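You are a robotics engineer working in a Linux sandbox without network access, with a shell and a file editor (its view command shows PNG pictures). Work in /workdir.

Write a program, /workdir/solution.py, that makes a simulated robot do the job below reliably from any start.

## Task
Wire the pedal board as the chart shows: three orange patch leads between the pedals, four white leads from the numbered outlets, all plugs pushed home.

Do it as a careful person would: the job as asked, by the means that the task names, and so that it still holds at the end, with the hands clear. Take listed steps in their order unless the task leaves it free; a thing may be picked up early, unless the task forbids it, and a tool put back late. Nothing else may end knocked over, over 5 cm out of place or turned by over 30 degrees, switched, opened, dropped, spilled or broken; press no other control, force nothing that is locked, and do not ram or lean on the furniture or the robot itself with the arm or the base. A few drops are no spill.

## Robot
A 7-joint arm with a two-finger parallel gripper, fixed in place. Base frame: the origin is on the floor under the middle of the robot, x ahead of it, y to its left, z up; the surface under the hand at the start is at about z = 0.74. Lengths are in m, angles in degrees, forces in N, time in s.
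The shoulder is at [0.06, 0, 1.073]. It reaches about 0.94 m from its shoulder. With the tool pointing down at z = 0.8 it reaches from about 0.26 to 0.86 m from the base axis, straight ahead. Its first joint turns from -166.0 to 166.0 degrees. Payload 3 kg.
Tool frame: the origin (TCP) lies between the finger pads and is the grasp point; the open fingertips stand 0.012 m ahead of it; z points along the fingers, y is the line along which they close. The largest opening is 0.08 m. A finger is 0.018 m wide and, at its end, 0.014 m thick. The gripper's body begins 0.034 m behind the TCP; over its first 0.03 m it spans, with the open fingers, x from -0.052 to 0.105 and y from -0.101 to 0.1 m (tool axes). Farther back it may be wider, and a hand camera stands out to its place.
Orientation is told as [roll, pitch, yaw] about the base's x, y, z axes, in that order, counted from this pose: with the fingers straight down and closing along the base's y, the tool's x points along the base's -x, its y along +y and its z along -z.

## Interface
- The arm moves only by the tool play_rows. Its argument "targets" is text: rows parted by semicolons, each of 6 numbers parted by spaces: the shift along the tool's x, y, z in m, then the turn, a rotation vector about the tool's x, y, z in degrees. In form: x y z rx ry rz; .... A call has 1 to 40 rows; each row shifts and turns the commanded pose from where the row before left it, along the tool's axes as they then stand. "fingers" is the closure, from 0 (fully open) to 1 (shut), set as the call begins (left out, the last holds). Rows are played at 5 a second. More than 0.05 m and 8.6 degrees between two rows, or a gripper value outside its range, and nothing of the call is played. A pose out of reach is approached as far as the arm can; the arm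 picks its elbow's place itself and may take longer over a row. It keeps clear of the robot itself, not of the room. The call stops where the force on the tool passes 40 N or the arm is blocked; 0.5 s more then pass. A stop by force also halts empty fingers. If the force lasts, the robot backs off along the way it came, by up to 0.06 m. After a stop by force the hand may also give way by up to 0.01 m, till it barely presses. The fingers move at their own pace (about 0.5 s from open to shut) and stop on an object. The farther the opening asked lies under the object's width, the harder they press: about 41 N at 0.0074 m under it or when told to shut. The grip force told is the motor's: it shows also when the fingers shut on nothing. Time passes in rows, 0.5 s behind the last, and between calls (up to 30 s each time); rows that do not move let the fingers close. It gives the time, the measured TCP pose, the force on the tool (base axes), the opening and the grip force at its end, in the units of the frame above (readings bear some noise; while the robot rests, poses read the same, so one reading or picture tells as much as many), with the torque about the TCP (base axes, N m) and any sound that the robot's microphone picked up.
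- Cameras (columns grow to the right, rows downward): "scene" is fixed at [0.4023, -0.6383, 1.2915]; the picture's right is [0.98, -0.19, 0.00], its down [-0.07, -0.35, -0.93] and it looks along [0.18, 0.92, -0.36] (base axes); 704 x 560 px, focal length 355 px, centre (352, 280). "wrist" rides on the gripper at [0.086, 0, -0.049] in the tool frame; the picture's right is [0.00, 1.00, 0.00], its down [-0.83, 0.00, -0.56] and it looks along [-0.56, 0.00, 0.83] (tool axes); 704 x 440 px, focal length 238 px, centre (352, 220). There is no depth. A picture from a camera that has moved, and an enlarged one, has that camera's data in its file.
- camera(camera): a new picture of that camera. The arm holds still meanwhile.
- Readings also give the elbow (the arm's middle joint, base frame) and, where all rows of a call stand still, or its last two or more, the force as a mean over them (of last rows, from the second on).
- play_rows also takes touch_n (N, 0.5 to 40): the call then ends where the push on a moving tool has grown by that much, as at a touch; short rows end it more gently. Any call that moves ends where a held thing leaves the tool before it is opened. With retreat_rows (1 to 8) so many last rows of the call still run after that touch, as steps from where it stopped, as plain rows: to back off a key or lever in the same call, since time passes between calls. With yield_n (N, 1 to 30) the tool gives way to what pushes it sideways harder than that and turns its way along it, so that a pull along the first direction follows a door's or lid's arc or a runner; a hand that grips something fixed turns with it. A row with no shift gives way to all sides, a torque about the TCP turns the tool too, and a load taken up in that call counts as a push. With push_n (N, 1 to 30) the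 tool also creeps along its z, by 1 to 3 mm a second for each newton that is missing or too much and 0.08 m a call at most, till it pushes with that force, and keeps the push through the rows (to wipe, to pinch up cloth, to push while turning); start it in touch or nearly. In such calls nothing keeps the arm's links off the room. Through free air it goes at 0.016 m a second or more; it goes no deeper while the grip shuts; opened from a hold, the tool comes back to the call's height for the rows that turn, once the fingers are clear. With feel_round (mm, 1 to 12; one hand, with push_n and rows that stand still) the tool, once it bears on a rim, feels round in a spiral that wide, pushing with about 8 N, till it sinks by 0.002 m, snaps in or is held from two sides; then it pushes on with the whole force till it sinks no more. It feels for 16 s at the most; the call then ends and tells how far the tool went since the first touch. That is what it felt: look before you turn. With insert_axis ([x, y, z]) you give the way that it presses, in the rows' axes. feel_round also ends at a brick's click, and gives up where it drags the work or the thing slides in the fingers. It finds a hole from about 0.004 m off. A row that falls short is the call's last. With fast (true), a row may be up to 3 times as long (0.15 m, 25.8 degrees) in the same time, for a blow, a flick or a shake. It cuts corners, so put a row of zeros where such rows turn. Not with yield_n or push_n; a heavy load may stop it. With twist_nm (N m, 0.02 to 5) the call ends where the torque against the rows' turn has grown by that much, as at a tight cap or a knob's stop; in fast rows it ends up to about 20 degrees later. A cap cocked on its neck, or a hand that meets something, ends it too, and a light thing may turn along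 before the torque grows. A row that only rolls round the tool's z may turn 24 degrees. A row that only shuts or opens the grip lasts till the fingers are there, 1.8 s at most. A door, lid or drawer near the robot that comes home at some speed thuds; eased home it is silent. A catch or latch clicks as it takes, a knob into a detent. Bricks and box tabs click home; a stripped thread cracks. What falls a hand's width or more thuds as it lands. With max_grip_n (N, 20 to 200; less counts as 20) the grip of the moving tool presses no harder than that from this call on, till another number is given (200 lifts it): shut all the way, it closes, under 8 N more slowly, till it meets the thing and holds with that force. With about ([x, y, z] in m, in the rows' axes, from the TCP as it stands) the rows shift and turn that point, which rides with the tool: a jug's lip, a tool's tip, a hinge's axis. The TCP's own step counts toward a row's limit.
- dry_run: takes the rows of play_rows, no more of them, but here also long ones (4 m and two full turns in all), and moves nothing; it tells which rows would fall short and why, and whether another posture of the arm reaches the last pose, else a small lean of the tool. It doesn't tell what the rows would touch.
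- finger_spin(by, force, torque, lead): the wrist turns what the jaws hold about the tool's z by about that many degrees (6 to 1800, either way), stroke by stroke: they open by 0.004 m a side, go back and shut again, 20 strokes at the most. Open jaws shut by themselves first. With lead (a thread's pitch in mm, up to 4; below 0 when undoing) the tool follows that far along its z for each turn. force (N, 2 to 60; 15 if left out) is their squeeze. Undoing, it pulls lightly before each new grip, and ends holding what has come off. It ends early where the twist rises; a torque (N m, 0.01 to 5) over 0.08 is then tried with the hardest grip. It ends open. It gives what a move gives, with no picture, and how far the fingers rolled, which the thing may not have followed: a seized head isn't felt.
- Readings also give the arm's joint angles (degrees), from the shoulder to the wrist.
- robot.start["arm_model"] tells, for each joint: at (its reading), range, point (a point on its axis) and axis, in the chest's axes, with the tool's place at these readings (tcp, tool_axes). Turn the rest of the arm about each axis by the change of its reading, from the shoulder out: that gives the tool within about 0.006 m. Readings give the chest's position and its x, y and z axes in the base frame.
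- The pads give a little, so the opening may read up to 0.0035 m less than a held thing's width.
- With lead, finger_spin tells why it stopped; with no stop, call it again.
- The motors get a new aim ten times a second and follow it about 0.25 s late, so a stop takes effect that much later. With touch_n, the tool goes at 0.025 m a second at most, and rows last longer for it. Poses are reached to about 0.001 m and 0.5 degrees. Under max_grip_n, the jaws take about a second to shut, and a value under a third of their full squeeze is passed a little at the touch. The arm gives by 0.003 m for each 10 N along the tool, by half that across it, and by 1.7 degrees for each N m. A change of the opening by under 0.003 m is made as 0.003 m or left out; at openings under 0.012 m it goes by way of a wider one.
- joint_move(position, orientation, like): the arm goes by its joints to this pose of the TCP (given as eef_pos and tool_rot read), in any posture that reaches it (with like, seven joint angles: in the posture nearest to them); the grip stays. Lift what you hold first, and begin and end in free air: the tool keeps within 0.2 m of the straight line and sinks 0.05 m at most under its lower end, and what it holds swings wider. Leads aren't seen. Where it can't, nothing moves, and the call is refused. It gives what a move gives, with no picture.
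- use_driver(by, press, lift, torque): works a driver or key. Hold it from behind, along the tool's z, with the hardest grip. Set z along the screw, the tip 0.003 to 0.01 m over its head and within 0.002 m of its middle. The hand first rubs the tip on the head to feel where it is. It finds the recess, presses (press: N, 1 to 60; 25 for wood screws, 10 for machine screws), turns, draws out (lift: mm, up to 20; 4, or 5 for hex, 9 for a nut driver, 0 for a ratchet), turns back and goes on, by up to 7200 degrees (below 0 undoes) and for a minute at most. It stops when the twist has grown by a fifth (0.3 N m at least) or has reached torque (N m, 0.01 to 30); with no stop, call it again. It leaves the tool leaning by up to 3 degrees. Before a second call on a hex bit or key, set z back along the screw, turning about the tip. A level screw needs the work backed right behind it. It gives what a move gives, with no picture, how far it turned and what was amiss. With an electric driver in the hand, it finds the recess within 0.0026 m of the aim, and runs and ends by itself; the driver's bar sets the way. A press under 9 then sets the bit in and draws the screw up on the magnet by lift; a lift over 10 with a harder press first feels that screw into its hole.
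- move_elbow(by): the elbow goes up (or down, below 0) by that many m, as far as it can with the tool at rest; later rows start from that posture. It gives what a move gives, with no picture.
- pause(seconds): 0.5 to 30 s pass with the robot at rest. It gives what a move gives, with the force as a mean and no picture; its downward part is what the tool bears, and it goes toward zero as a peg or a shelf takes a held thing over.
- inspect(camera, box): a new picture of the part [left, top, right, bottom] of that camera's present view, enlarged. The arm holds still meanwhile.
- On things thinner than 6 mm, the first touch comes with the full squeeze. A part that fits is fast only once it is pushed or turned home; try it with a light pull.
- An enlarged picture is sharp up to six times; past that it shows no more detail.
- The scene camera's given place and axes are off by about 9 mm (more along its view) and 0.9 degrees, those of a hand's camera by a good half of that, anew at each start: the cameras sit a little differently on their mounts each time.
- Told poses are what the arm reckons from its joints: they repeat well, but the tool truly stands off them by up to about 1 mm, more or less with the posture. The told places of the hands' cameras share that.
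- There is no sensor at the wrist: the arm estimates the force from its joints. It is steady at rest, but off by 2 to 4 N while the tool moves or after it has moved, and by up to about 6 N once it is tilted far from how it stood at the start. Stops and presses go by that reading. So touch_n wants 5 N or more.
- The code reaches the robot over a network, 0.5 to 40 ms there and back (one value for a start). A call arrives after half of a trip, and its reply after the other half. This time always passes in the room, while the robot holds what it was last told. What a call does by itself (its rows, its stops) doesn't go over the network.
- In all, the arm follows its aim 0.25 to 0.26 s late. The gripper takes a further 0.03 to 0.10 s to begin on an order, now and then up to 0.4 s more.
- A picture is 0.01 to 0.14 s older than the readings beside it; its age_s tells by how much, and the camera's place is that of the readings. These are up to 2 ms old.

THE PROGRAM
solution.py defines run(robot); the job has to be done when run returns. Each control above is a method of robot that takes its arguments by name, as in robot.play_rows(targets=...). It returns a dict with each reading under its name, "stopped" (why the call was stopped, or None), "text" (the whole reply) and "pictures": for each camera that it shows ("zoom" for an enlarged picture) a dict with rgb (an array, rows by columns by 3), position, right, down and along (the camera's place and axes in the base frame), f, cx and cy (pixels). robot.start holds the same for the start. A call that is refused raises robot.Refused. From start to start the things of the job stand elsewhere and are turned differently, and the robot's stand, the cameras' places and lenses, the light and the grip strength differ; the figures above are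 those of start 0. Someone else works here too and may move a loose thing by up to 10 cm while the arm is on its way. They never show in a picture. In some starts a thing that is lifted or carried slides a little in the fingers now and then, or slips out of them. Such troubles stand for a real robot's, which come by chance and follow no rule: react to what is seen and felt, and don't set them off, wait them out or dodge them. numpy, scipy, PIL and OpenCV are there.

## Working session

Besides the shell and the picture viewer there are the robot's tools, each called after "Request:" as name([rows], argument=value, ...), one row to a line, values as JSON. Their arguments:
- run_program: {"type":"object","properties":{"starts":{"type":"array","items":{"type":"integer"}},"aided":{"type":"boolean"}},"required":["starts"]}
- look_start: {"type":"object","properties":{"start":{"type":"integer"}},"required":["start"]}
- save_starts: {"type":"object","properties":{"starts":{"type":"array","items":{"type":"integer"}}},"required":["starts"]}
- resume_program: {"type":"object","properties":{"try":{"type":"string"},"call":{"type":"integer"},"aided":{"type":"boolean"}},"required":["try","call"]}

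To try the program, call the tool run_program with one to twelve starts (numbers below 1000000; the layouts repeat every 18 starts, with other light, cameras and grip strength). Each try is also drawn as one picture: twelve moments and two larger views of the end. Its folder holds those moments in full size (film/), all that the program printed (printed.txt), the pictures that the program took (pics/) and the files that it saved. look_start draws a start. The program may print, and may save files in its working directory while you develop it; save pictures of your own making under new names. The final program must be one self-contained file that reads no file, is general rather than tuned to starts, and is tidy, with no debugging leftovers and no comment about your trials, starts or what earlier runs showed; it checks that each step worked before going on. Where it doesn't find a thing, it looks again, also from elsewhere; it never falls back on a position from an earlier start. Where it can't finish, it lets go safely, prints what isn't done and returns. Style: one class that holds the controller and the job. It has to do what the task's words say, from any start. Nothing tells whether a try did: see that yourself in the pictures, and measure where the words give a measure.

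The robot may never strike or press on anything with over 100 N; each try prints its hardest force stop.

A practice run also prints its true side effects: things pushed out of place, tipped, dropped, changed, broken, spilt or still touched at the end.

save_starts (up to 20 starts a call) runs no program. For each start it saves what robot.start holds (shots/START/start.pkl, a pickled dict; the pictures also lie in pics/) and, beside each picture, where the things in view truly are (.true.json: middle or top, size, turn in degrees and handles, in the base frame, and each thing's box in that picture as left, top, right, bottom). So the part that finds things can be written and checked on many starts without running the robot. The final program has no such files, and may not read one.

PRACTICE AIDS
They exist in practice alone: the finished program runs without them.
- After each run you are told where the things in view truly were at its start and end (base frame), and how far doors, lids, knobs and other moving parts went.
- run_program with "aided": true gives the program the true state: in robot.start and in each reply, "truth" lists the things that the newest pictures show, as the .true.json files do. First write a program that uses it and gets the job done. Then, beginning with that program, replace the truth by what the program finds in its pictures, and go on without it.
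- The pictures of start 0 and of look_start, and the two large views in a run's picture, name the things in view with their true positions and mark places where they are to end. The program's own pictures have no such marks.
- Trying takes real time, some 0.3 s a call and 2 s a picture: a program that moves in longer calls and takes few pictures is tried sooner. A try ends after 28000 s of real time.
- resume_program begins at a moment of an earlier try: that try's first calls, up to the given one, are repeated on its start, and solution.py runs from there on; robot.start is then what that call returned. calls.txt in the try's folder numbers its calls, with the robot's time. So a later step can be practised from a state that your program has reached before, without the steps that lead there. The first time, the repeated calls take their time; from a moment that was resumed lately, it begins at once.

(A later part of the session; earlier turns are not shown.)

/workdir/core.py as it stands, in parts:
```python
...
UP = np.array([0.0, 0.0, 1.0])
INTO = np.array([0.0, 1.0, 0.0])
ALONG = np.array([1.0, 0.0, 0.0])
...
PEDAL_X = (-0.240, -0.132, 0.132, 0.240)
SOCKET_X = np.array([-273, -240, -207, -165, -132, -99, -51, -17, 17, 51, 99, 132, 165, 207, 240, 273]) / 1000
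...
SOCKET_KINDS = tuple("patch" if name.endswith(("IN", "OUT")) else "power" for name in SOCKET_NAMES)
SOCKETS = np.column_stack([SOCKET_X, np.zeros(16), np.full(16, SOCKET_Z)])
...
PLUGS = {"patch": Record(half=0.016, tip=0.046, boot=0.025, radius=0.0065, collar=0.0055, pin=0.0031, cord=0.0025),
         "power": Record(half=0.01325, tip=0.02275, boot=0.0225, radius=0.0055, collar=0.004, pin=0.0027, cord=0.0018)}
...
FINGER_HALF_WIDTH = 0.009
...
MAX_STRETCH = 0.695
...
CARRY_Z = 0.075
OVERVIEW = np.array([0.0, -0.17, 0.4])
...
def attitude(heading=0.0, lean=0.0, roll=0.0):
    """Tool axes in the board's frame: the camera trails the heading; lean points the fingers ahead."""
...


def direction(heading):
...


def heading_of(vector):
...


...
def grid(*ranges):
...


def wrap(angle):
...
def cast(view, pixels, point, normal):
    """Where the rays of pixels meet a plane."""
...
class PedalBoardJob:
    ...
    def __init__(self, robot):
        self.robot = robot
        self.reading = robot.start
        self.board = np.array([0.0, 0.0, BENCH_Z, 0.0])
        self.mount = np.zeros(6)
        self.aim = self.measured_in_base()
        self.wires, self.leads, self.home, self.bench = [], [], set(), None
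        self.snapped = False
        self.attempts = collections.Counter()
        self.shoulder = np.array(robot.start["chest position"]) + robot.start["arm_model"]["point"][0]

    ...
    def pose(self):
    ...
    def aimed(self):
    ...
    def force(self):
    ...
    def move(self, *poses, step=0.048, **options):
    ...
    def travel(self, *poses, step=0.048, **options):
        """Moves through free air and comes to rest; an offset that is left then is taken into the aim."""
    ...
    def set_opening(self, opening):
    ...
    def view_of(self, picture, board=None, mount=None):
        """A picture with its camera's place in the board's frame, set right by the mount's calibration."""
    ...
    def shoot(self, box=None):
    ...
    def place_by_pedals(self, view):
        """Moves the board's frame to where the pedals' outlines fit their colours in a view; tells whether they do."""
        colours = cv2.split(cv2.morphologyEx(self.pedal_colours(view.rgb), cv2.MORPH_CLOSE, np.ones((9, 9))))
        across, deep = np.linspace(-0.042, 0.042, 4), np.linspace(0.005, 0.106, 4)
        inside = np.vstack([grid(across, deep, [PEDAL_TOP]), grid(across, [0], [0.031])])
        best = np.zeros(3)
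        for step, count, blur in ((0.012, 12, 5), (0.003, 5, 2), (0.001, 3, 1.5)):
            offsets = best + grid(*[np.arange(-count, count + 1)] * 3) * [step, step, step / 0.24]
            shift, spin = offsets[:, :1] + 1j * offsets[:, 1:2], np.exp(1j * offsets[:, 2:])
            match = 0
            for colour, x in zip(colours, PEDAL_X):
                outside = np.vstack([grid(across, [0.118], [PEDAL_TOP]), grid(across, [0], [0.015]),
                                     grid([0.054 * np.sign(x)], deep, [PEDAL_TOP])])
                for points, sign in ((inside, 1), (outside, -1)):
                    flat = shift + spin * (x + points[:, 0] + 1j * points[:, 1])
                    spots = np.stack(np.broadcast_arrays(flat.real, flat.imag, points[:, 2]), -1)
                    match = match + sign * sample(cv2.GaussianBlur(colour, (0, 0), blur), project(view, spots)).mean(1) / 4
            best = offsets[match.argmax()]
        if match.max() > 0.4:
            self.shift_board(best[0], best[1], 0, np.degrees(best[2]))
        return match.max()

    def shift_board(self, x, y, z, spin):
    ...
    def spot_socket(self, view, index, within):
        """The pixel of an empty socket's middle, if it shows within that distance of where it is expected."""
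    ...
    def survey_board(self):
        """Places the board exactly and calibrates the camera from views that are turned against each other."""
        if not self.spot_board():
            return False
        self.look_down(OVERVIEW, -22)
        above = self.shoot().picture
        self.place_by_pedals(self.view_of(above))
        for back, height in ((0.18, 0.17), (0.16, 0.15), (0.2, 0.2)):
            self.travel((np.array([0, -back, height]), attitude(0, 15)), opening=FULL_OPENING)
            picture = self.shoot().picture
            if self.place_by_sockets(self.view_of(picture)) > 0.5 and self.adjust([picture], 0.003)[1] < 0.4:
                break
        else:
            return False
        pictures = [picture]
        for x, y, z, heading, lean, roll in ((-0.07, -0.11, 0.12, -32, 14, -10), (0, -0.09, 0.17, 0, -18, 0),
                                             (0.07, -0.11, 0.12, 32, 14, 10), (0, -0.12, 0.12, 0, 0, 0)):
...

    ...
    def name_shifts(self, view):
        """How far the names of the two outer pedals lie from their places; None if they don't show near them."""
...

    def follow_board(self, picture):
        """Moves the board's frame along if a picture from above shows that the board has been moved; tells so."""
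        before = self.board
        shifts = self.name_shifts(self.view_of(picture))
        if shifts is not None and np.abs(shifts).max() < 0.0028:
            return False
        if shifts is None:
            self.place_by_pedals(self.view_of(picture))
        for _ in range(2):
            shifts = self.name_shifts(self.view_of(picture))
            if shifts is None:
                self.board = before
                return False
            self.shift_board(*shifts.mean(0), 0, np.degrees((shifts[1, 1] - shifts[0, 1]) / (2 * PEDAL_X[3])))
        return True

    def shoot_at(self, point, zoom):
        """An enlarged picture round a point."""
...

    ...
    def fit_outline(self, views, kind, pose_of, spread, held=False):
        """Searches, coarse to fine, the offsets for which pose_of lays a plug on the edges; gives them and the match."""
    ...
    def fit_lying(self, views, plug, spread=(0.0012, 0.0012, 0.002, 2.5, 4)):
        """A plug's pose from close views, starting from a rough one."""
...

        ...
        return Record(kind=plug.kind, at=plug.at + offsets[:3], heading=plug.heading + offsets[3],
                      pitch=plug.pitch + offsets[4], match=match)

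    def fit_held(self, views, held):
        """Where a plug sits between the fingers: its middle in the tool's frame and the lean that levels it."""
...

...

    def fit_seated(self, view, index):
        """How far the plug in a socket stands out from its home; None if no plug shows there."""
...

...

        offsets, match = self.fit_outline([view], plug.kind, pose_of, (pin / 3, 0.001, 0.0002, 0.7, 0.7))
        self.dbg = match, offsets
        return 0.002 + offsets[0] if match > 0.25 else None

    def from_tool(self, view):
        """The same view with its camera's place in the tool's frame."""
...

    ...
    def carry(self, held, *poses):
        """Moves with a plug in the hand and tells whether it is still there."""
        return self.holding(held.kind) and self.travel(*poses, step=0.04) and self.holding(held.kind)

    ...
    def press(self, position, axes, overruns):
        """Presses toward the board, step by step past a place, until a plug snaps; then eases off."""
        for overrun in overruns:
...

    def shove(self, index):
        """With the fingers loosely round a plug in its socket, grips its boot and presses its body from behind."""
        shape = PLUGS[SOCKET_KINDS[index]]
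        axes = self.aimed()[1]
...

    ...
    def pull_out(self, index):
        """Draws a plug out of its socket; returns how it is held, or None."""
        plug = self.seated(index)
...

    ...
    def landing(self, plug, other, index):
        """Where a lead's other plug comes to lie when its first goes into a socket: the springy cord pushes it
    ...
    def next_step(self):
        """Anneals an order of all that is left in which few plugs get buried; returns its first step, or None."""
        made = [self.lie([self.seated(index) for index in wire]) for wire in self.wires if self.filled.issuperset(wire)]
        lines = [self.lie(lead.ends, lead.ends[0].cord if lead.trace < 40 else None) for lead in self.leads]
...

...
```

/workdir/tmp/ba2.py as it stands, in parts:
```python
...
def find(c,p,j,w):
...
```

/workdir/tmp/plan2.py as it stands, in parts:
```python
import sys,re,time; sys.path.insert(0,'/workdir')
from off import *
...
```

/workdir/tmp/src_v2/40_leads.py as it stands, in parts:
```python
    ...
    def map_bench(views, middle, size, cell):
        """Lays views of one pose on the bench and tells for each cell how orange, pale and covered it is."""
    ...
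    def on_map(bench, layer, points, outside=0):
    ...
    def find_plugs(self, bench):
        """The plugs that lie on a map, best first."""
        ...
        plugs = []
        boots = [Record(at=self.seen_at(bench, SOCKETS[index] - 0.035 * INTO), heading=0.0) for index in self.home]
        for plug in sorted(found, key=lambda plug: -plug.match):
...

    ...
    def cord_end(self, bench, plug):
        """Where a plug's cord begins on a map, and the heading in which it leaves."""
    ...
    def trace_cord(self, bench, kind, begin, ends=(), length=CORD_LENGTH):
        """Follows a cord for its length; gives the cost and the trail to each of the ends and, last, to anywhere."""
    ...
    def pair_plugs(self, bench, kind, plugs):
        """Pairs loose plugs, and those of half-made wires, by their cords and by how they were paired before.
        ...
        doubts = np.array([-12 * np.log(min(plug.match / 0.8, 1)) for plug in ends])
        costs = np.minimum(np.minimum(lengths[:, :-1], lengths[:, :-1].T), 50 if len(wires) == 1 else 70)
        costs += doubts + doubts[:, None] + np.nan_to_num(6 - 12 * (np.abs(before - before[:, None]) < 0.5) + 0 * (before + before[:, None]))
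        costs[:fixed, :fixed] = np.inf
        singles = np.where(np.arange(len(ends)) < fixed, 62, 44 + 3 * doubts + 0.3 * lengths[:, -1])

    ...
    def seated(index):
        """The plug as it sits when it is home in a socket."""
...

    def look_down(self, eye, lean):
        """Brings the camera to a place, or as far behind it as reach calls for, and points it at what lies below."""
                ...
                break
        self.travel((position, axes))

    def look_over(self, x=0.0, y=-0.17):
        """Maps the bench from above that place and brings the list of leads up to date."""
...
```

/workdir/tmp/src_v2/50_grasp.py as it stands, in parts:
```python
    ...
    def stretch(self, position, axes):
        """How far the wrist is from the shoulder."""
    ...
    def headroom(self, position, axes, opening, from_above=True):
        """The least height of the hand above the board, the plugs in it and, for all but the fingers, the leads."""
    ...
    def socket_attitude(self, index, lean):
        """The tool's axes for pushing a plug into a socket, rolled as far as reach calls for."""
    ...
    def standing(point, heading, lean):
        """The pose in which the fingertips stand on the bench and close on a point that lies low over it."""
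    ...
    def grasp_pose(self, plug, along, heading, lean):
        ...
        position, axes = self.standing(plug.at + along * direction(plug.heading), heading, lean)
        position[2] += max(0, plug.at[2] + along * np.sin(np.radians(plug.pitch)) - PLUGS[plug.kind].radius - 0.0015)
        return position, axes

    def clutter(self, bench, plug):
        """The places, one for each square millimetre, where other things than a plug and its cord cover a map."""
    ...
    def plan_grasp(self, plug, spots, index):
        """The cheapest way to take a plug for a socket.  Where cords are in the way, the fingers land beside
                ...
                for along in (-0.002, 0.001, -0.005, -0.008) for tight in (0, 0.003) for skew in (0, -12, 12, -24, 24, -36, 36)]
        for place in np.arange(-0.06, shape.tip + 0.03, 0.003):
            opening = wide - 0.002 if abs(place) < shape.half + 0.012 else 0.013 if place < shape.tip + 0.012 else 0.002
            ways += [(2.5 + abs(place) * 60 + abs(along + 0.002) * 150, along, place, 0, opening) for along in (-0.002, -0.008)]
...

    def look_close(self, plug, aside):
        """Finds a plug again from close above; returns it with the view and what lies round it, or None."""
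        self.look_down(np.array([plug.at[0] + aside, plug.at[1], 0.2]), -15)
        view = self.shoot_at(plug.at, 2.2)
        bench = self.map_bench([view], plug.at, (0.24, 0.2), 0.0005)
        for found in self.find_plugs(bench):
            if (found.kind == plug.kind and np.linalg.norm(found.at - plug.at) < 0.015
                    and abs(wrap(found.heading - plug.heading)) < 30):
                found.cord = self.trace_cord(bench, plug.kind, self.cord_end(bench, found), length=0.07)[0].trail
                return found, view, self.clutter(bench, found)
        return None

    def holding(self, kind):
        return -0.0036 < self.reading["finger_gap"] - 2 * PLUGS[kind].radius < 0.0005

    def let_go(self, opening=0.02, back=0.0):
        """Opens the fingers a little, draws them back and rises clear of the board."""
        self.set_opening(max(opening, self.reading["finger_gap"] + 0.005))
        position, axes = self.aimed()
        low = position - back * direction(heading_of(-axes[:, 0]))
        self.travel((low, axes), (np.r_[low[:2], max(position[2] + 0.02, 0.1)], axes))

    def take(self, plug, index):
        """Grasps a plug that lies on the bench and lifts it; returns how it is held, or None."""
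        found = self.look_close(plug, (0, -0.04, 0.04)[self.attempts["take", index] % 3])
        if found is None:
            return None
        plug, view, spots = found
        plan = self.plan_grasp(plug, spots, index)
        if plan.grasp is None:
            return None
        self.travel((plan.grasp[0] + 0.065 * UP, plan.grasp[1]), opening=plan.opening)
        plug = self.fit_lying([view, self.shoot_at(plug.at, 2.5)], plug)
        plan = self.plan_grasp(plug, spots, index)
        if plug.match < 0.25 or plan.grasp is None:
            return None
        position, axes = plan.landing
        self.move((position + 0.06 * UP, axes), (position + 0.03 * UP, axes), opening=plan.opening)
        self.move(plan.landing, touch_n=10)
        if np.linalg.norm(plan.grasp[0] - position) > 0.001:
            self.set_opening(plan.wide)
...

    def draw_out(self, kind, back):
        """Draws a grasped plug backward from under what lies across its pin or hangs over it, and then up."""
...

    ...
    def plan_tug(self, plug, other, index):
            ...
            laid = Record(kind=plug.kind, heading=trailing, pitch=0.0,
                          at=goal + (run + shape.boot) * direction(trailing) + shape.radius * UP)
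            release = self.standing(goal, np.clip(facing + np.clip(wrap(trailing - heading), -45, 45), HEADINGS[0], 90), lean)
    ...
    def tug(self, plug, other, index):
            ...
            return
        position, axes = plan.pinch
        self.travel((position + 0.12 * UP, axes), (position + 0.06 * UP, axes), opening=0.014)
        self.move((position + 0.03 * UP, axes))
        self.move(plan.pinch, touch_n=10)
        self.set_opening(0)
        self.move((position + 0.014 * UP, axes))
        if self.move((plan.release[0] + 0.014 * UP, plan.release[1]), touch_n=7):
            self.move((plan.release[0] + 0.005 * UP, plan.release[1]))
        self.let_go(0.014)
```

```bash
cd /workdir && cat > ed.py <<'EOF'
import glob
def _find(text):
    hits=[p for p in sorted(glob.glob('/workdir/src/[0-9]*.py')) if text in open(p).read()]
    if len(hits)!=1: print('!! MISMATCH',len(hits),repr(text[:70])); return None
    return hits[0]
def sub(old,new):
    p=_find(old)
    if p: s=open(p).read(); open(p,'w').write(s.replace(old,new))
def between(a,b,new):
    p=_find(a)
    if not p: return
    s=open(p).read(); i=s.index(a); j=s.find(b,i+1) if b else len(s)
    if j<0: print('!! NO END',repr(b)); return
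    open(p,'w').write(s[:i]+new+s[j:])
EOF
cat > tmp/e1.py <<'EOF'
import sys; sys.path.insert(0,'/workdir')
from ed import *
sub("self.wires, self.leads, self.home, self.bench = [], [], set(), None","self.wires, self.leads, self.bench, self.names = [], [], None, None\n        self.filled, self.home, self.source = set(), set(), None")
sub('''        if match.max() > 0.4:
            self.shift_board(best[0], best[1], 0, np.degrees(best[2]))
        return match.max()''','''        if match.max() > 0.25:
            self.shift_board(best[0], best[1], 0, np.degrees(best[2]))
        return match.max() > 0.25''')
between('    def follow_board','    def shoot_at','''    def follow_board(self, picture):
        """Moves the board's frame along with the board in a picture from above; tells whether it has stayed."""
        shifts = self.name_shifts(self.view_of(picture))
        if shifts is not None and np.abs(shifts).max() < 0.0028:
            return True
        if shifts is None:
            self.place_by_pedals(self.view_of(picture))
        for _ in range(2):
            shifts = self.name_shifts(self.view_of(picture))
            if shifts is not None:
                self.shift_board(*shifts.mean(0), 0, np.degrees((shifts[1, 1] - shifts[0, 1]) / (2 * PEDAL_X[3])))
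        return False

''')
sub("        self.look_down(OVERVIEW, -22)\n        above","        self.look_down(OVERVIEW, -22, opening=0.02)\n        above")
sub("        self.dbg = match, offsets\n        return 0.002 + offsets[0] if match > 0.25 else None","        return 0.002 + offsets[0] if match > 0.4 else None")
between('    def fit_held','    def fit_seated','''    def fit_held(self, view, held):
        """Where a plug sits between the fingers: its middle in the tool's frame and the lean that levels it."""
        position, axes = self.pose()
        view = Record(**{**vars(view), "at": (view.at - position) @ axes, "axes": axes.T @ view.axes})

        def pose_of(offsets):
            lean = np.radians(held.lean + offsets[:, 3])
            return held.at + offsets[:, :3], np.column_stack([-np.cos(lean), np.zeros_like(lean), np.sin(lean)])

        offsets, match = self.fit_outline([view], held.kind, pose_of, (0.003, 0.0006, 0.0018, 11), held=True)
        return Record(kind=held.kind, at=held.at + offsets[:3], lean=held.lean + offsets[3], match=match)

''')
between('    def from_tool',None,'')
sub("pitch=plug.pitch + offsets[4], match=match)","pitch=plug.pitch + offsets[4], match=match, cord=plug.cord)")
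for p in ('src/40_leads.py','src/50_grasp.py'):
    s=open(p).read().replace('self.home','self.filled'); open(p,'w').write(s)
between('        costs = np.minimum(np.minimum(lengths[:, :-1]','        costs[:fixed, :fixed]','''        both, apart = doubts + doubts[:, None], np.abs(before - before[:, None])
        costs = np.minimum(np.minimum(lengths[:, :-1], lengths[:, :-1].T), (48 if len(wires) == 1 else 70) + 4 * both)
        costs += both + 6 * (apart > 0.5) - 6 * (apart < 0.5)
''')
sub("def look_down(self, eye, lean):","def look_down(self, eye, lean, **options):")
sub("                break\n        self.travel((position, axes))","                break\n        self.travel((position, axes), **options)")
between('    def look_over',None,'''    def look_over(self, aside=0.0):
        """Checks the board's place, maps the bench and brings the list of leads up to date; tells whether it could."""
        for _ in range(4):
            self.look_down(OVERVIEW, -22)
            view = self.shoot()
            if self.follow_board(view.picture):
                break
        else:
            return False
        if aside:
            self.look_down(OVERVIEW + aside * ALONG, -22)
            view = self.shoot()
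        views = [view] + [self.shoot_at(np.array([side, -0.16, 0]), 2.1) for side in (-0.19, 0.19)]
        self.bench = self.map_bench(views, (0, -0.21), (0.92, 0.46), 0.001)
        plugs = self.find_plugs(self.bench)
        self.leads = [lead for kind in PLUGS for lead in self.pair_plugs(self.bench, kind, plugs)]
        return True

''')
sub("plug.at[2] + along * np.sin(np.radians(plug.pitch)) - PLUGS","plug.at[2] - 0.005 * np.sin(np.radians(plug.pitch)) - PLUGS")
sub('''        for place in np.arange(-0.06, shape.tip + 0.03, 0.003):
''','''        astray = np.abs((plug.cord[:9, :2] - plug.at[:2]) @ np.cross(forward, UP)[:2]) > 0.0035
        straight = shape.boot + 0.005 * np.r_[astray, True].argmax()
        for place in np.arange(FINGER_HALF_WIDTH - straight, shape.tip + 0.03, 0.003):
''')
between('    def look_close','    def draw_out','''    def look_close(self, plug, aside):
        """Finds a plug again from close above; returns it with the view and what lies round it, or None."""
        self.look_down(np.array([plug.at[0] + aside, min(plug.at[1], -0.06), 0.2]), -15)
        view = self.shoot_at(plug.at, 2.2)
        bench = self.map_bench([view], plug.at, (0.24, 0.2), 0.0005)
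        known = [end for lead in self.leads for end in lead.ends if end.match > 0 and end is not plug and end.socket is None]
        within, angle = (0.015, 30) if plug.match > 0 else (0.06, 70)
        for found in self.find_plugs(bench):
            if (found.kind == plug.kind and np.linalg.norm(found.at - plug.at) < within and abs(wrap(found.heading - plug.heading)) < angle
                    and not any(end.kind == found.kind and np.linalg.norm(end.at - found.at) < 0.007 for end in known)):
                found.cord = self.trace_cord(bench, plug.kind, self.cord_end(bench, found), length=0.07)[0].trail
                return found, view, self.clutter(bench, found)
        return None

    def grip(self, kind):
        """Grips a plug with full force, but not so far that a cord alone would be crushed; tells whether it is held."""
        self.set_opening(2 * PLUGS[kind].radius - 0.0078)
        return self.holding(kind)

    def holding(self, kind):
        return -0.0036 < self.reading["finger_gap"] - 2 * PLUGS[kind].radius < 0.0005

    def let_go(self, opening=0.02, back=0.0):
        """Opens the fingers a little, draws them back and rises clear of the board."""
        self.set_opening(max(opening, self.reading["finger_gap"] + 0.005))
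        position, axes = self.aimed()
        raised = position + 0.002 * UP * (back > 0)
        low = raised - back * direction(heading_of(-axes[:, 0]))
        self.travel(*[(raised, axes), (low, axes)] * int(back > 0), (np.r_[low[:2], max(position[2] + 0.02, 0.1)], axes))

    def land(self, position, axes, opening=None):
        """Lowers the fingers to a pose, by touch wherever they could meet something; tells whether they got near it."""
        arched = position[1] > -0.12 and any(abs(SOCKET_X[index] - position[0]) < 0.045 for index in self.filled)
        free = max(position[2] + 0.024, 0.062 * arched)
        self.move((position + 0.06 * UP, axes), (np.r_[position[:2], free], axes), opening=opening)
        self.move((position, axes), touch_n=9)
        return self.pose()[0][2] < position[2] + 0.007

    def take(self, plug, index):
        """Grasps a plug that lies on the bench and lifts it; returns how it is held, or None."""
        tries = self.attempts["take", index]
        found = self.look_close(plug, (0, -0.04, 0.04)[tries % 3])
        if found is None:
            return None
        plug, view, spots = found
        plan = self.plan_grasp(plug, spots, index)
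        if plan.grasp is None:
            return None
        self.travel((plan.grasp[0] + 0.065 * UP, plan.grasp[1]), opening=plan.opening)
        plug = self.fit_lying([view, self.shoot_at(plug.at, 2.5)], plug)
        plan = self.plan_grasp(plug, spots, index)
        if plug.match < 0.25 or plan.grasp is None or plan.cost > 18 + 4 * tries:
            return None
        (position, axes), landing = plan.grasp, plan.landing[0]
        clear = 0.0016 * UP * (np.linalg.norm(position - landing) > 0.001)
        there = self.land(landing + clear, axes, plan.opening)
        if there and clear.any():
            self.set_opening(plan.wide)
            self.move((position + clear, axes), touch_n=12)
            there = np.linalg.norm(self.pose()[0] - position) < 0.008
            if there:
                self.move((self.aimed()[0] - clear, axes), touch_n=9)
        taken_at = self.pose()[0]
        if not (there and self.grip(plug.kind)):
            self.let_go(plan.wide, max((taken_at - landing) @ direction(plug.heading) - 0.002, 0))
            return None
        self.draw_out(plug.kind, plan.back)
        self.source = taken_at - plan.back * direction(plug.heading), axes
        return Record(kind=plug.kind, at=(plug.at - taken_at) @ axes * [1, 0, 1], lean=plan.lean - plug.pitch)

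    def put_down(self, kind, position, axes):
        """Lays the plug that is in the hand on the bench and lets go of it."""
        if self.holding(kind):
            here, level = self.aimed()
            self.travel((np.array([here[0], min(here[1], -0.05 - PLUGS[kind].tip), CARRY_Z]), level),
                        (np.r_[position[:2], CARRY_Z], axes))
            self.land(position + 0.002 * UP, axes)
        self.let_go()

''')
sub("direction(trailing) + shape.radius * UP)","direction(trailing) + shape.radius * UP, cord=np.empty((0, 3)))")
between('        position, axes = plan.pinch\n',None,'''        position, axes = plan.pinch
        self.travel((position + 0.12 * UP, axes), (position + 0.06 * UP, axes), opening=0.014)
        if self.land(position, axes):
            self.set_opening(2 * PLUGS[plug.kind].cord - 0.0012)
            goal, turned = plan.release
            if self.move((position + 0.014 * UP, axes), (goal + 0.014 * UP, turned), touch_n=6):
                self.move((goal + 0.005 * UP, turned))
        self.set_opening(0.015)
        position, axes = self.aimed()
        self.move((position + 0.05 * UP, axes), touch_n=6)
        self.let_go()

''')
EOF
python3 tmp/e1.py
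cat > src/60_plug.py <<'EOF'
    # ------------------------------------------------------------------ plugging in

    def carry(self, held, *poses):
        """Moves with a plug in the hand and tells whether it is still there."""
        return self.holding(held.kind) and self.travel(*poses, step=0.04) and self.holding(held.kind)

    def sight(self, held, index):
        """Measures the plug in the hand and, if it shows, the socket."""
        position, axes = self.pose()
        view = self.shoot_at(position + axes @ (held.at - [0.01, 0, 0]), 3.2)
        pixel = self.spot_socket(view, index, 0.0035)
        return self.fit_held(view, held), None if pixel is None else cast(view, pixel, SOCKETS[index], UP)

    def fit_to_push(self, held, index):
        """Whether the plug's pose in the hand is known and leaves the hand room at the socket."""
        axes = self.socket_attitude(index, held.lean)
        position = self.seated(index).at - axes @ held.at
        return held.match > 0.36 and -16 < held.lean < 36 and self.headroom(position - 0.002 * INTO, axes, 0.012) > -0.002

    def line_up(self, held, index):
        """Brings a plug before a socket and measures both; returns how it is held and the socket's place, or None."""
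        shape = PLUGS[held.kind]
        side = 1 if self.pose()[0][0] > SOCKET_X[index] else -1
        for aside in (0.012 * side, -0.012 * side):
            if not self.carry(held, (np.array([SOCKET_X[index] + aside, -0.1 - shape.half, CARRY_Z]), attitude(0, min(held.lean, 4)))):
                return None
            held, socket = self.sight(held, index)
            if socket is not None and self.fit_to_push(held, index):
                break
        else:
            if not self.attempts["take", index] or not self.fit_to_push(held, index):
                return None
            socket = SOCKETS[index]
        level = self.socket_attitude(index, held.lean)
        near = socket - (shape.tip + 0.025) * INTO - level @ held.at
        if not self.carry(held, (np.r_[near[:2], CARRY_Z - 0.008] - 0.012 * INTO, level), (near, level)):
            return None
        again, nearer = self.sight(held, index)
        if np.linalg.norm(again.at - held.at) < 0.002 and abs(again.lean - held.lean) < 2:
            again.at, again.lean = (again.at + held.at) / 2, (again.lean + held.lean) / 2
        return (again, socket if nearer is None else nearer) if self.fit_to_push(again, index) else None

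    def feed(self, position, axes, limit):
        """Moves toward the board by touch; tells whether the way was free."""
        for _ in range(3):
            if self.move((position, axes), touch_n=limit) or self.force()[1] < -7:
                break
        return self.force()[1] > -7

    def press(self, position, axes, overruns):
        """Presses toward the board, step by step past a place, until a plug snaps; then eases off."""
        for overrun in overruns:
            self.move((position + overrun * INTO, axes), touch_n=38)
            if self.snapped or self.force()[1] < -37:
                break
        self.move((np.array([position[0], self.pose()[0][1] - 0.0005, position[2]]), axes))

    def shove(self, index, socket, axes):
        """With the fingers loosely round a plug in its socket, grips its boot and presses its body from behind.
        Tells whether there is a plug."""
        shape = PLUGS[SOCKET_KINDS[index]]
        behind = socket - 2 * shape.half * INTO - axes @ [-FINGER_HALF_WIDTH, 0, 0.007]
        behind[1] -= 0.005 * max(axes[1, 2], 0)
        self.travel((behind - 0.008 * INTO, axes))
        out = self.fit_seated(self.shoot_at(socket - 0.015 * INTO, 3.2), index)
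        if out is None:
            return False
        self.move((behind - (socket[1] + out + 0.004) * INTO, axes))
        self.set_opening(0.0035)
        self.press(behind, axes, np.arange(0.002, 0.0141, 0.003))
        self.set_opening(2 * shape.radius + 0.005)
        return True

    def push_in(self, held, index, socket):
        """Feeds a plug into its socket and pushes until it snaps; tells whether it found the hole."""
        shape = PLUGS[held.kind]
        pin = shape.tip - shape.half
        axes = self.socket_attitude(index, held.lean)
        mouth = socket - shape.tip * INTO - axes @ held.at
        self.snapped = False
        if self.feed(mouth - 0.004 * INTO, axes, 8):
            mouth = mouth - 0.7 * (self.pose()[0] - self.aimed()[0]) * [1, 0, 1]
            self.feed(mouth + (0.004 + 0.3 * pin) * INTO, axes, 11)
        if self.pose()[0][1] < mouth[1] + 0.002 and not self.snapped:
            return False
        self.press(mouth + pin * INTO, axes, (0.003, 0.006, 0.008))
        self.set_opening(2 * shape.radius + 0.005)
        for _ in range(2):
            if not self.snapped and not self.shove(index, socket, axes):
                return True
        self.filled.add(index)
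        if self.snapped:
            self.home.add(index)
        return True

    def insert(self, held, index):
        """Pushes the plug that is in the hand into a socket, or else puts it back; tells whether it is in."""
        for up in (0, 0, 0.0012, -0.0012):
            lined = self.line_up(held, index)
            if lined is None:
                break
            held, socket = lined
            if self.push_in(held, index, socket + up * UP):
                self.rise()
                return index in self.filled
            position, axes = self.aimed()
            self.move((position - 0.025 * INTO, axes))
        self.put_down(held.kind, *self.source)
        return False

    def plug_in(self, plug, index):
        held = self.take(plug, index)
        if held is None or not self.insert(held, index):
            return False
        vars(plug).update(vars(self.seated(index)))
        return True

    def pull_out(self, index):
        """Draws a plug out of its socket; returns how it is held, or None."""
        plug = self.seated(index)
        shape = PLUGS[plug.kind]
        lean = next((lean for lean in range(0, 16, 3) if self.stretch(plug.at, self.socket_attitude(index, lean)) < MAX_STRETCH), 15)
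        axes = self.socket_attitude(index, lean)
        held = Record(kind=plug.kind, at=np.array([0, 0, 0.006]), lean=lean)
        position = plug.at - axes @ held.at
        self.travel((position + 0.1 * UP, axes), (position + 0.06 * UP, axes), opening=2 * shape.radius + 0.006)
        if self.land(position, axes) and self.grip(plug.kind):
            for back in (0.004, 0.008, 0.012, shape.tip - shape.half + 0.02):
                self.move((position - back * INTO, axes), touch_n=38)
        if not self.holding(plug.kind):
            self.let_go()
            return None
        self.filled.discard(index)
        self.home.discard(index)
        return held

    def lay_back(self, index):
        """Pulls a plug out and lays it on a bare place farther back, which draws its lead away from the board."""
        held = self.pull_out(index)
        if held is None:
            return
        places = grid(np.arange(-0.3, 0.301, 0.01), np.arange(-0.22, -0.15, 0.01), [0])
        under = self.on_map(self.bench, np.maximum(self.bench.covered, ~self.bench.top),
                            places[:, None] + grid(np.linspace(-0.03, 0.03, 15), np.linspace(-0.03, 0.04, 15), [0]), 1)
        wish = np.array([1.2 * SOCKET_X[index], -0.2, 0])
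        place = places[np.argmin(under.mean(1) + np.linalg.norm(places - wish, axis=1))]
        self.put_down(held.kind, *self.standing(place, 0, held.lean))

EOF
python3 - <<'EOF'
import sys; sys.path.insert(0,'/workdir')
from ed import *
between('    def let_go(','    def land(','''    def rise(self, back=0.0):
        """Draws the open fingers back by that much and rises clear of the board."""
        position, axes = self.aimed()
        path = []
        if back > 0.002:
            path = [position + 0.002 * UP, position + 0.002 * UP - back * direction(heading_of(-axes[:, 0]))]
        path.append(np.r_[([position] + path)[-1][:2], max(position[2] + 0.02, 0.1)])
        self.travel(*[(point, axes) for point in path])

    def let_go(self, opening=0.02, back=0.0):
        self.set_opening(max(opening, self.reading["finger_gap"] + 0.005))
        self.rise(back)

''')
sub("max((taken_at - landing) @ direction(plug.heading) - 0.002, 0))","(taken_at - landing) @ direction(plug.heading))")
EOF
./build.sh; python3 tmp/plan2.py 0.58 3 010_start54:0 010_start55:0 010_start56:0 010_start57:0 010_start58:0 010_start59:0 010_start60:0 010_start61:0 010_start62:0 010_start65:0 010_start68:0 010_start71:0
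```

```text
54 0 cost 28.1 14 13 /12 9 /11 5 /10 6 /4 /8 3 /2 7 /1 take 0.0 cpu 8.6
55 0 cost 29.9 3 /2 13 /12 6 /4 11 /9 10 /5 7 /1 14 /8 take 0.0 cpu 8.8
56 0 cost 26.1 7 /1 12 /13 11 /9 2 /3 5 /10 14 /8 6 /4 take 0.0 cpu 9.4
57 0 cost 22.1 3 /2 12 /13 9 /11 6 /4 5 /10 14 /8 1 /7 take 0.0 cpu 8.6
58 0 cost 24.9 13 /12 1 2 /3 4 /6 10 /5 /7 8 /14 11 /9 take 0.0 cpu 8.8
59 0 cost 27.7 9 /11 14 13 /12 4 /6 10 /5 /8 3 /2 7 /1 take 0.0 cpu 11.3
60 0 cost 35.6 4 /6 3 /2 9 /11 12 /13 8 /14 5 /10 1 /7 take 0.0 cpu 9.3
61 0 cost 28.8 14 13 /12 11 /9 /8 6 /4 5 /10 1 /7 3 /2 take 0.0 cpu 12.2
62 0 cost 30.7 2 /3 7 /1 12 /13 8 /14 10 /5 11 /9 6 /4 take 0.0 cpu 8.6
65 0 cost 35.3 8 /14 13 /12 4 5 /10 /6 3 /2 11 /9 1 /7 take 0.0 cpu 11.7
68 0 cost 31.4 13 /12 9 /11 3 /2 6 /4 10 /5 14 /8 7 /1 take 0.0 cpu 9.3
71 0 cost 24.6 2 /3 7 /1 4 /6 14 13 /12 5 /10 /8 take 0.0 cpu 14.6
```

View /workdir/tmp/a.png

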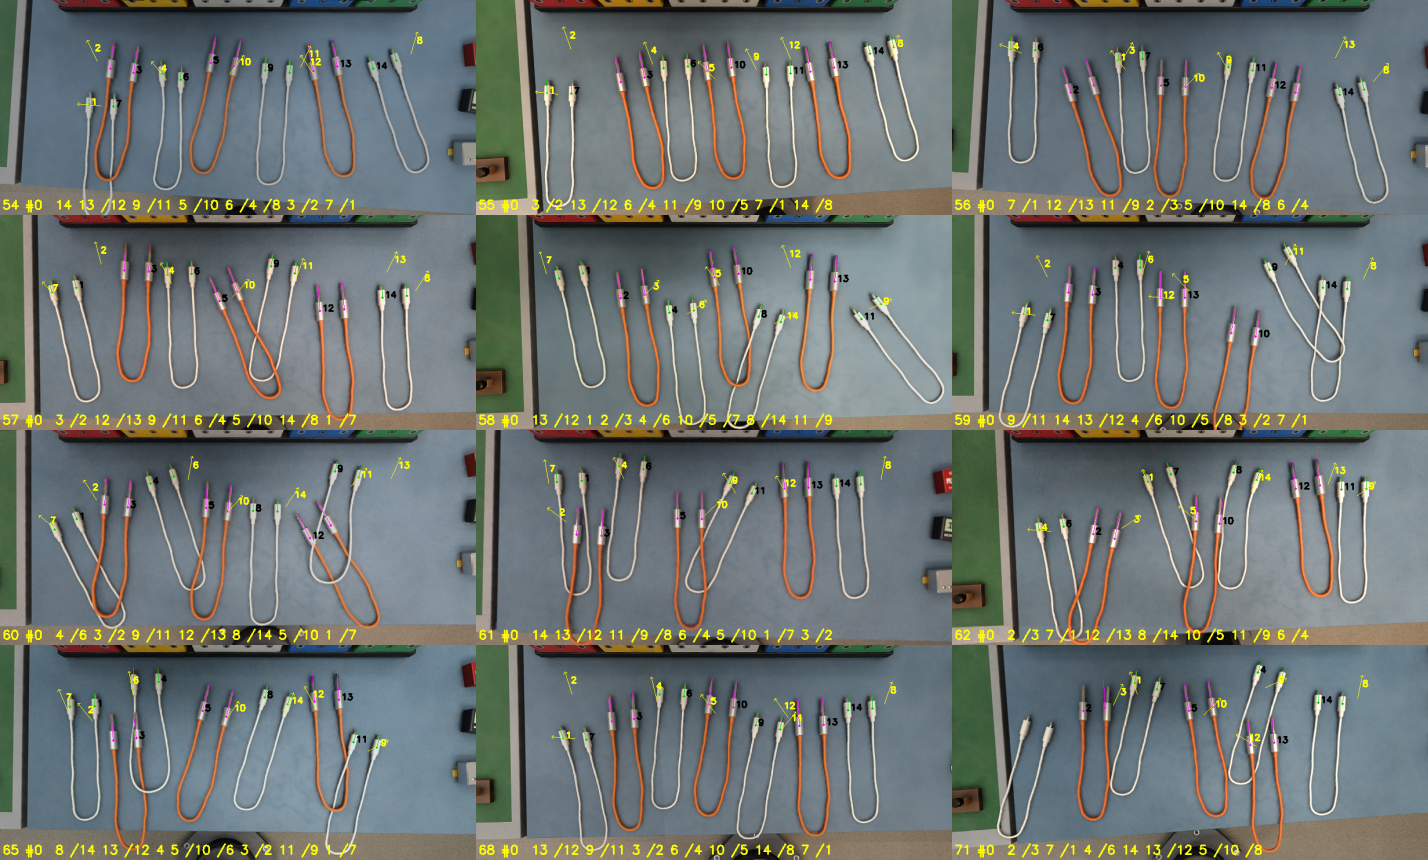

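```bash
cd /workdir && ls && wc -l src/* && cat src/00_head.py src/10_arm.py
```

```text
__pycache__
build.sh
core.py
dev.py
devjob.py
ed.py
geo.py
mont.py
off.py
overs.py
pics
runs
shots
solution.py
src
start0
tmp
  129 src/00_head.py
   99 src/10_arm.py
  225 src/20_board.py
  102 src/30_fit.py
  219 src/40_leads.py
  264 src/50_grasp.py
  148 src/60_plug.py
  166 src/70_job.py
 1352 total
"""Wire the pedal board as its chart shows.

The sockets serve as a target to place the board and to calibrate the wrist camera.  All later work is
done in the board's frame: its origin is on the bench under the middle of the row of sockets, x runs to
the right along that row, y into the board and z up.  A heading of 0 points at the board.
"""
import collections
import functools
import itertools
from types import SimpleNamespace as Record

import cv2
import numpy as np
from scipy.optimize import least_squares, linear_sum_assignment
from scipy.spatial.transform import Rotation

UP = np.array([0.0, 0.0, 1.0])
INTO = np.array([0.0, 1.0, 0.0])
ALONG = np.array([1.0, 0.0, 0.0])

# The board (m).
BENCH_Z = 0.74
SOCKET_Z = 0.0432
PEDAL_TOP = 0.0665
BOARD_HALF = 0.31
PEDAL_X = (-0.240, -0.132, 0.132, 0.240)
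SOCKET_X = np.array([-273, -240, -207, -165, -132, -99, -51, -17, 17, 51, 99, 132, 165, 207, 240, 273]) / 1000
SOCKET_NAMES = ("FUZZ IN", "FUZZ 9V", "FUZZ OUT", "DRIVE IN", "DRIVE 9V", "DRIVE OUT", "outlet 1", "outlet 2",
                "outlet 3", "outlet 4", "CHORUS IN", "CHORUS 9V", "CHORUS OUT", "ECHO IN", "ECHO 9V", "ECHO OUT")
SOCKET_KINDS = tuple("patch" if name.endswith(("IN", "OUT")) else "power" for name in SOCKET_NAMES)
SOCKETS = np.column_stack([SOCKET_X, np.zeros(16), np.full(16, SOCKET_Z)])

# The plugs (m): half, tip and boot are lengths from the middle of the body; the others are radii.
PLUGS = {"patch": Record(half=0.016, tip=0.046, boot=0.025, radius=0.0065, collar=0.0055, pin=0.0031, cord=0.0025),
         "power": Record(half=0.01325, tip=0.02275, boot=0.0225, radius=0.0055, collar=0.004, pin=0.0027, cord=0.0018)}
CORD_LENGTH = 0.36
MAP_Z = 0.005

# The arm (m).
CAMERA_AT = np.array([0.086, 0.0, -0.049])
FINGER_AHEAD = 0.012
FINGER_HALF_WIDTH = 0.009
FINGER_THICK = 0.014
FULL_OPENING = 0.08
MAX_STRETCH = 0.695
HEADINGS = (-75, 150)
CARRY_Z = 0.075
OVERVIEW = np.array([0.0, -0.17, 0.4])
TOOL_DOWN = np.diag([-1.0, 1.0, -1.0])


def turn(axes, angles):
    return Rotation.from_euler(axes, angles, degrees=True).as_matrix()


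def attitude(heading=0.0, lean=0.0, roll=0.0):
    """Tool axes in the board's frame: the camera trails the heading; lean points the fingers ahead."""
    return turn("ZYX", [heading, roll, lean]) @ turn("z", 90) @ TOOL_DOWN


def direction(heading):
    angle = np.radians(heading)
    return np.stack([-np.sin(angle), np.cos(angle), np.zeros_like(angle)], -1)


def heading_of(vector):
    return np.degrees(np.arctan2(-vector[..., 0], vector[..., 1]))


def unit(vector):
    return vector / np.linalg.norm(vector, axis=-1, keepdims=True)


def grid(*ranges):
    return np.stack(np.meshgrid(*ranges, indexing="ij"), -1).reshape(-1, len(ranges))


def wrap(angle):
    return (angle + 180) % 360 - 180


def ramp(value, low, high):
    return np.clip((value - low) / (high - low), 0, 1)


def project(view, points):
    """Pixels of points in a view; what lies behind the camera lands far outside the picture."""
    local = (np.asarray(points) - view.at) @ view.axes
    depth = local[..., 2:]
    return np.where(depth > 0.01, local[..., :2] / np.maximum(depth, 0.01) * view.f + view.centre, -1e4)


def cast(view, pixels, point, normal):
    """Where the rays of pixels meet a plane."""
    pixels = np.asarray(pixels, float)
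    rays = np.concatenate([(pixels - view.centre) / view.f, np.ones(pixels.shape[:-1] + (1,))], -1) @ view.axes.T
    return view.at + rays * (((point - view.at) @ normal) / (rays @ normal))[..., None]


def sample(image, pixels, outside=0):
    """Values of an image at fractional pixels of any shape."""
    flat = np.asarray(pixels, np.float32).reshape(-1, 2)
    count = len(flat)
    flat = np.pad(flat, ((0, -count % 1024), (0, 0))).reshape(-1, 1024, 2)
    values = cv2.remap(image, flat, None, cv2.INTER_LINEAR, borderValue=(outside,) * 4)
    return values.reshape((-1,) + image.shape[2:])[:count].reshape(np.shape(pixels)[:-1] + image.shape[2:])


def rectify(view, image, corner, across, down, size, outside=0):
    """A view's image laid on a plane: pixel (column, row) is at corner + column * across + row * down."""
    lens = np.array([[view.f, 0, view.centre[0]], [0, view.f, view.centre[1]], [0, 0, 1]])
    plane = lens @ view.axes.T @ np.column_stack([across, down, corner - view.at])
    flat = cv2.warpPerspective(image, plane, size, flags=cv2.INTER_LINEAR | cv2.WARP_INVERSE_MAP,
                               borderValue=(outside,) * 4)
    depth = plane[2, 0] * np.arange(size[0]) + plane[2, 1] * np.arange(size[1])[:, None] + plane[2, 2]
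    flat[depth < 0.01] = outside
    return flat


def peak(scores):
    """Fractional (column, row) and height of the maximum of a map; None if it lies on the rim."""
    row, column = np.unravel_index(scores.argmax(), scores.shape)
    if not (0 < row < scores.shape[0] - 1 and 0 < column < scores.shape[1] - 1):
        return None
    offsets = [0.5 * (a - c) / min(a - 2 * b + c, -1e-9)
               for a, b, c in (scores[row, column - 1:column + 2], scores[row - 1:row + 2, column])]
    return np.array([column, row]) + offsets, scores[row, column]


class PedalBoardJob:
    """Holds the controller, the perception and the job."""

    def __init__(self, robot):
        self.robot = robot
        self.reading = robot.start
        self.board = np.array([0.0, 0.0, BENCH_Z, 0.0])
        self.mount = np.zeros(6)
        self.aim = self.measured_in_base()
        self.wires, self.leads, self.bench, self.names = [], [], None, None
        self.filled, self.home, self.source = set(), set(), None
        self.snapped = False
        self.attempts = collections.Counter()
        self.shoulder = np.array(robot.start["chest position"]) + robot.start["arm_model"]["point"][0]

    # ------------------------------------------------------------------ moving

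    def to_board(self, position, axes, board=None):
        board = self.board if board is None else board
        spin = turn("z", board[3])
        return (position - board[:3]) @ spin, spin.T @ axes

    def measured_in_base(self):
        return np.array(self.reading["eef_pos"]), turn("xyz", self.reading["tool_rot"]) @ TOOL_DOWN

    def pose(self):
        return self.to_board(*self.measured_in_base())

    def aimed(self):
        return self.to_board(*self.aim)

    def force(self):
        return np.array(self.reading["contact_force"]) @ turn("z", self.board[3])

    def rows_through(self, poses, step):
        position, axes = self.aimed()
        rows = []
        for goal, goal_axes in poses:
            spin = Rotation.from_matrix(axes.T @ goal_axes).as_rotvec()
            count = int(max(np.linalg.norm(goal - position) / step, np.degrees(np.linalg.norm(spin)) / 8.4)) + 1
            for _ in range(count):
                rows.append(np.r_[(goal - position) @ axes / count, np.degrees(spin) / count])
                axes = axes @ Rotation.from_rotvec(spin / count).as_matrix()
            position = goal
        return rows

    def play(self, rows, goal, opening=None, **options):
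        """Plays rows that end at the goal pose and tells whether they ran through."""
        if opening is not None:
            options["fingers"] = float(np.clip(1 - opening / FULL_OPENING, 0, 1))
        for first in range(0, len(rows), 40):
            text = "; ".join(" ".join(f"{value:.6f}" for value in row) for row in rows[first:first + 40])
            self.reading = self.robot.play_rows(targets=text, **options)
            reply = self.reading["text"]
            self.snapped |= "snap" in reply
            cut_short = bool(self.reading["stopped"]) or "out of reach" in reply
            if cut_short:
                break
        spin = turn("z", self.board[3])
        begin, self.aim = self.aim[0], (spin @ goal[0] + self.board[:3], spin @ goal[1])
        if "on the row's line" in reply:
            line = self.aim[0] - begin
            share = (self.measured_in_base()[0] - begin) @ line / max(line @ line, 1e-12)
            self.aim = begin + share * line, self.aim[1]
        elif cut_short or "commanded pose is now" in reply:
            self.aim = self.measured_in_base()
        return not cut_short

    def move(self, *poses, step=0.048, **options):
        return self.play(self.rows_through(poses, step), poses[-1], **options)

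    def travel(self, *poses, step=0.048, **options):
        """Moves through free air and comes to rest; an offset that is left then is taken into the aim."""
        arrived = self.play(self.rows_through(poses, step) + [np.zeros(6)], poses[-1], **options)
        position, axes = self.measured_in_base()
        if np.linalg.norm(self.force()) < 9 and (np.linalg.norm(position - self.aim[0]) > 0.0012
                                                 or np.linalg.norm(axes - self.aim[1]) > 0.02):
            self.aim = position, axes
        return arrived

    def set_opening(self, opening):
        return self.play([np.zeros(6)], self.aimed(), opening=opening)

    # ------------------------------------------------------------------ pictures

    def view_of(self, picture, board=None, mount=None):
        """A picture with its camera's place in the board's frame, set right by the mount's calibration."""
        mount = self.mount if mount is None else mount
        told = Rotation.from_matrix(np.column_stack([picture["right"], picture["down"], picture["along"]]))
        at, axes = self.to_board(picture["position"] + told.apply(mount[:3]),
                                 (told * Rotation.from_rotvec(mount[3:])).as_matrix(), board)
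        return Record(rgb=np.ascontiguousarray(picture["rgb"]), at=at, axes=axes, f=picture["f"],
                      centre=np.array([picture["cx"], picture["cy"]]) - 0.5, picture=picture)

    def shoot(self, box=None):
        if box is None:
            return self.view_of(self.robot.camera(camera="wrist")["pictures"]["wrist"])
        return self.view_of(self.robot.inspect(camera="wrist", box=[int(v) for v in box])["pictures"]["zoom"])
```

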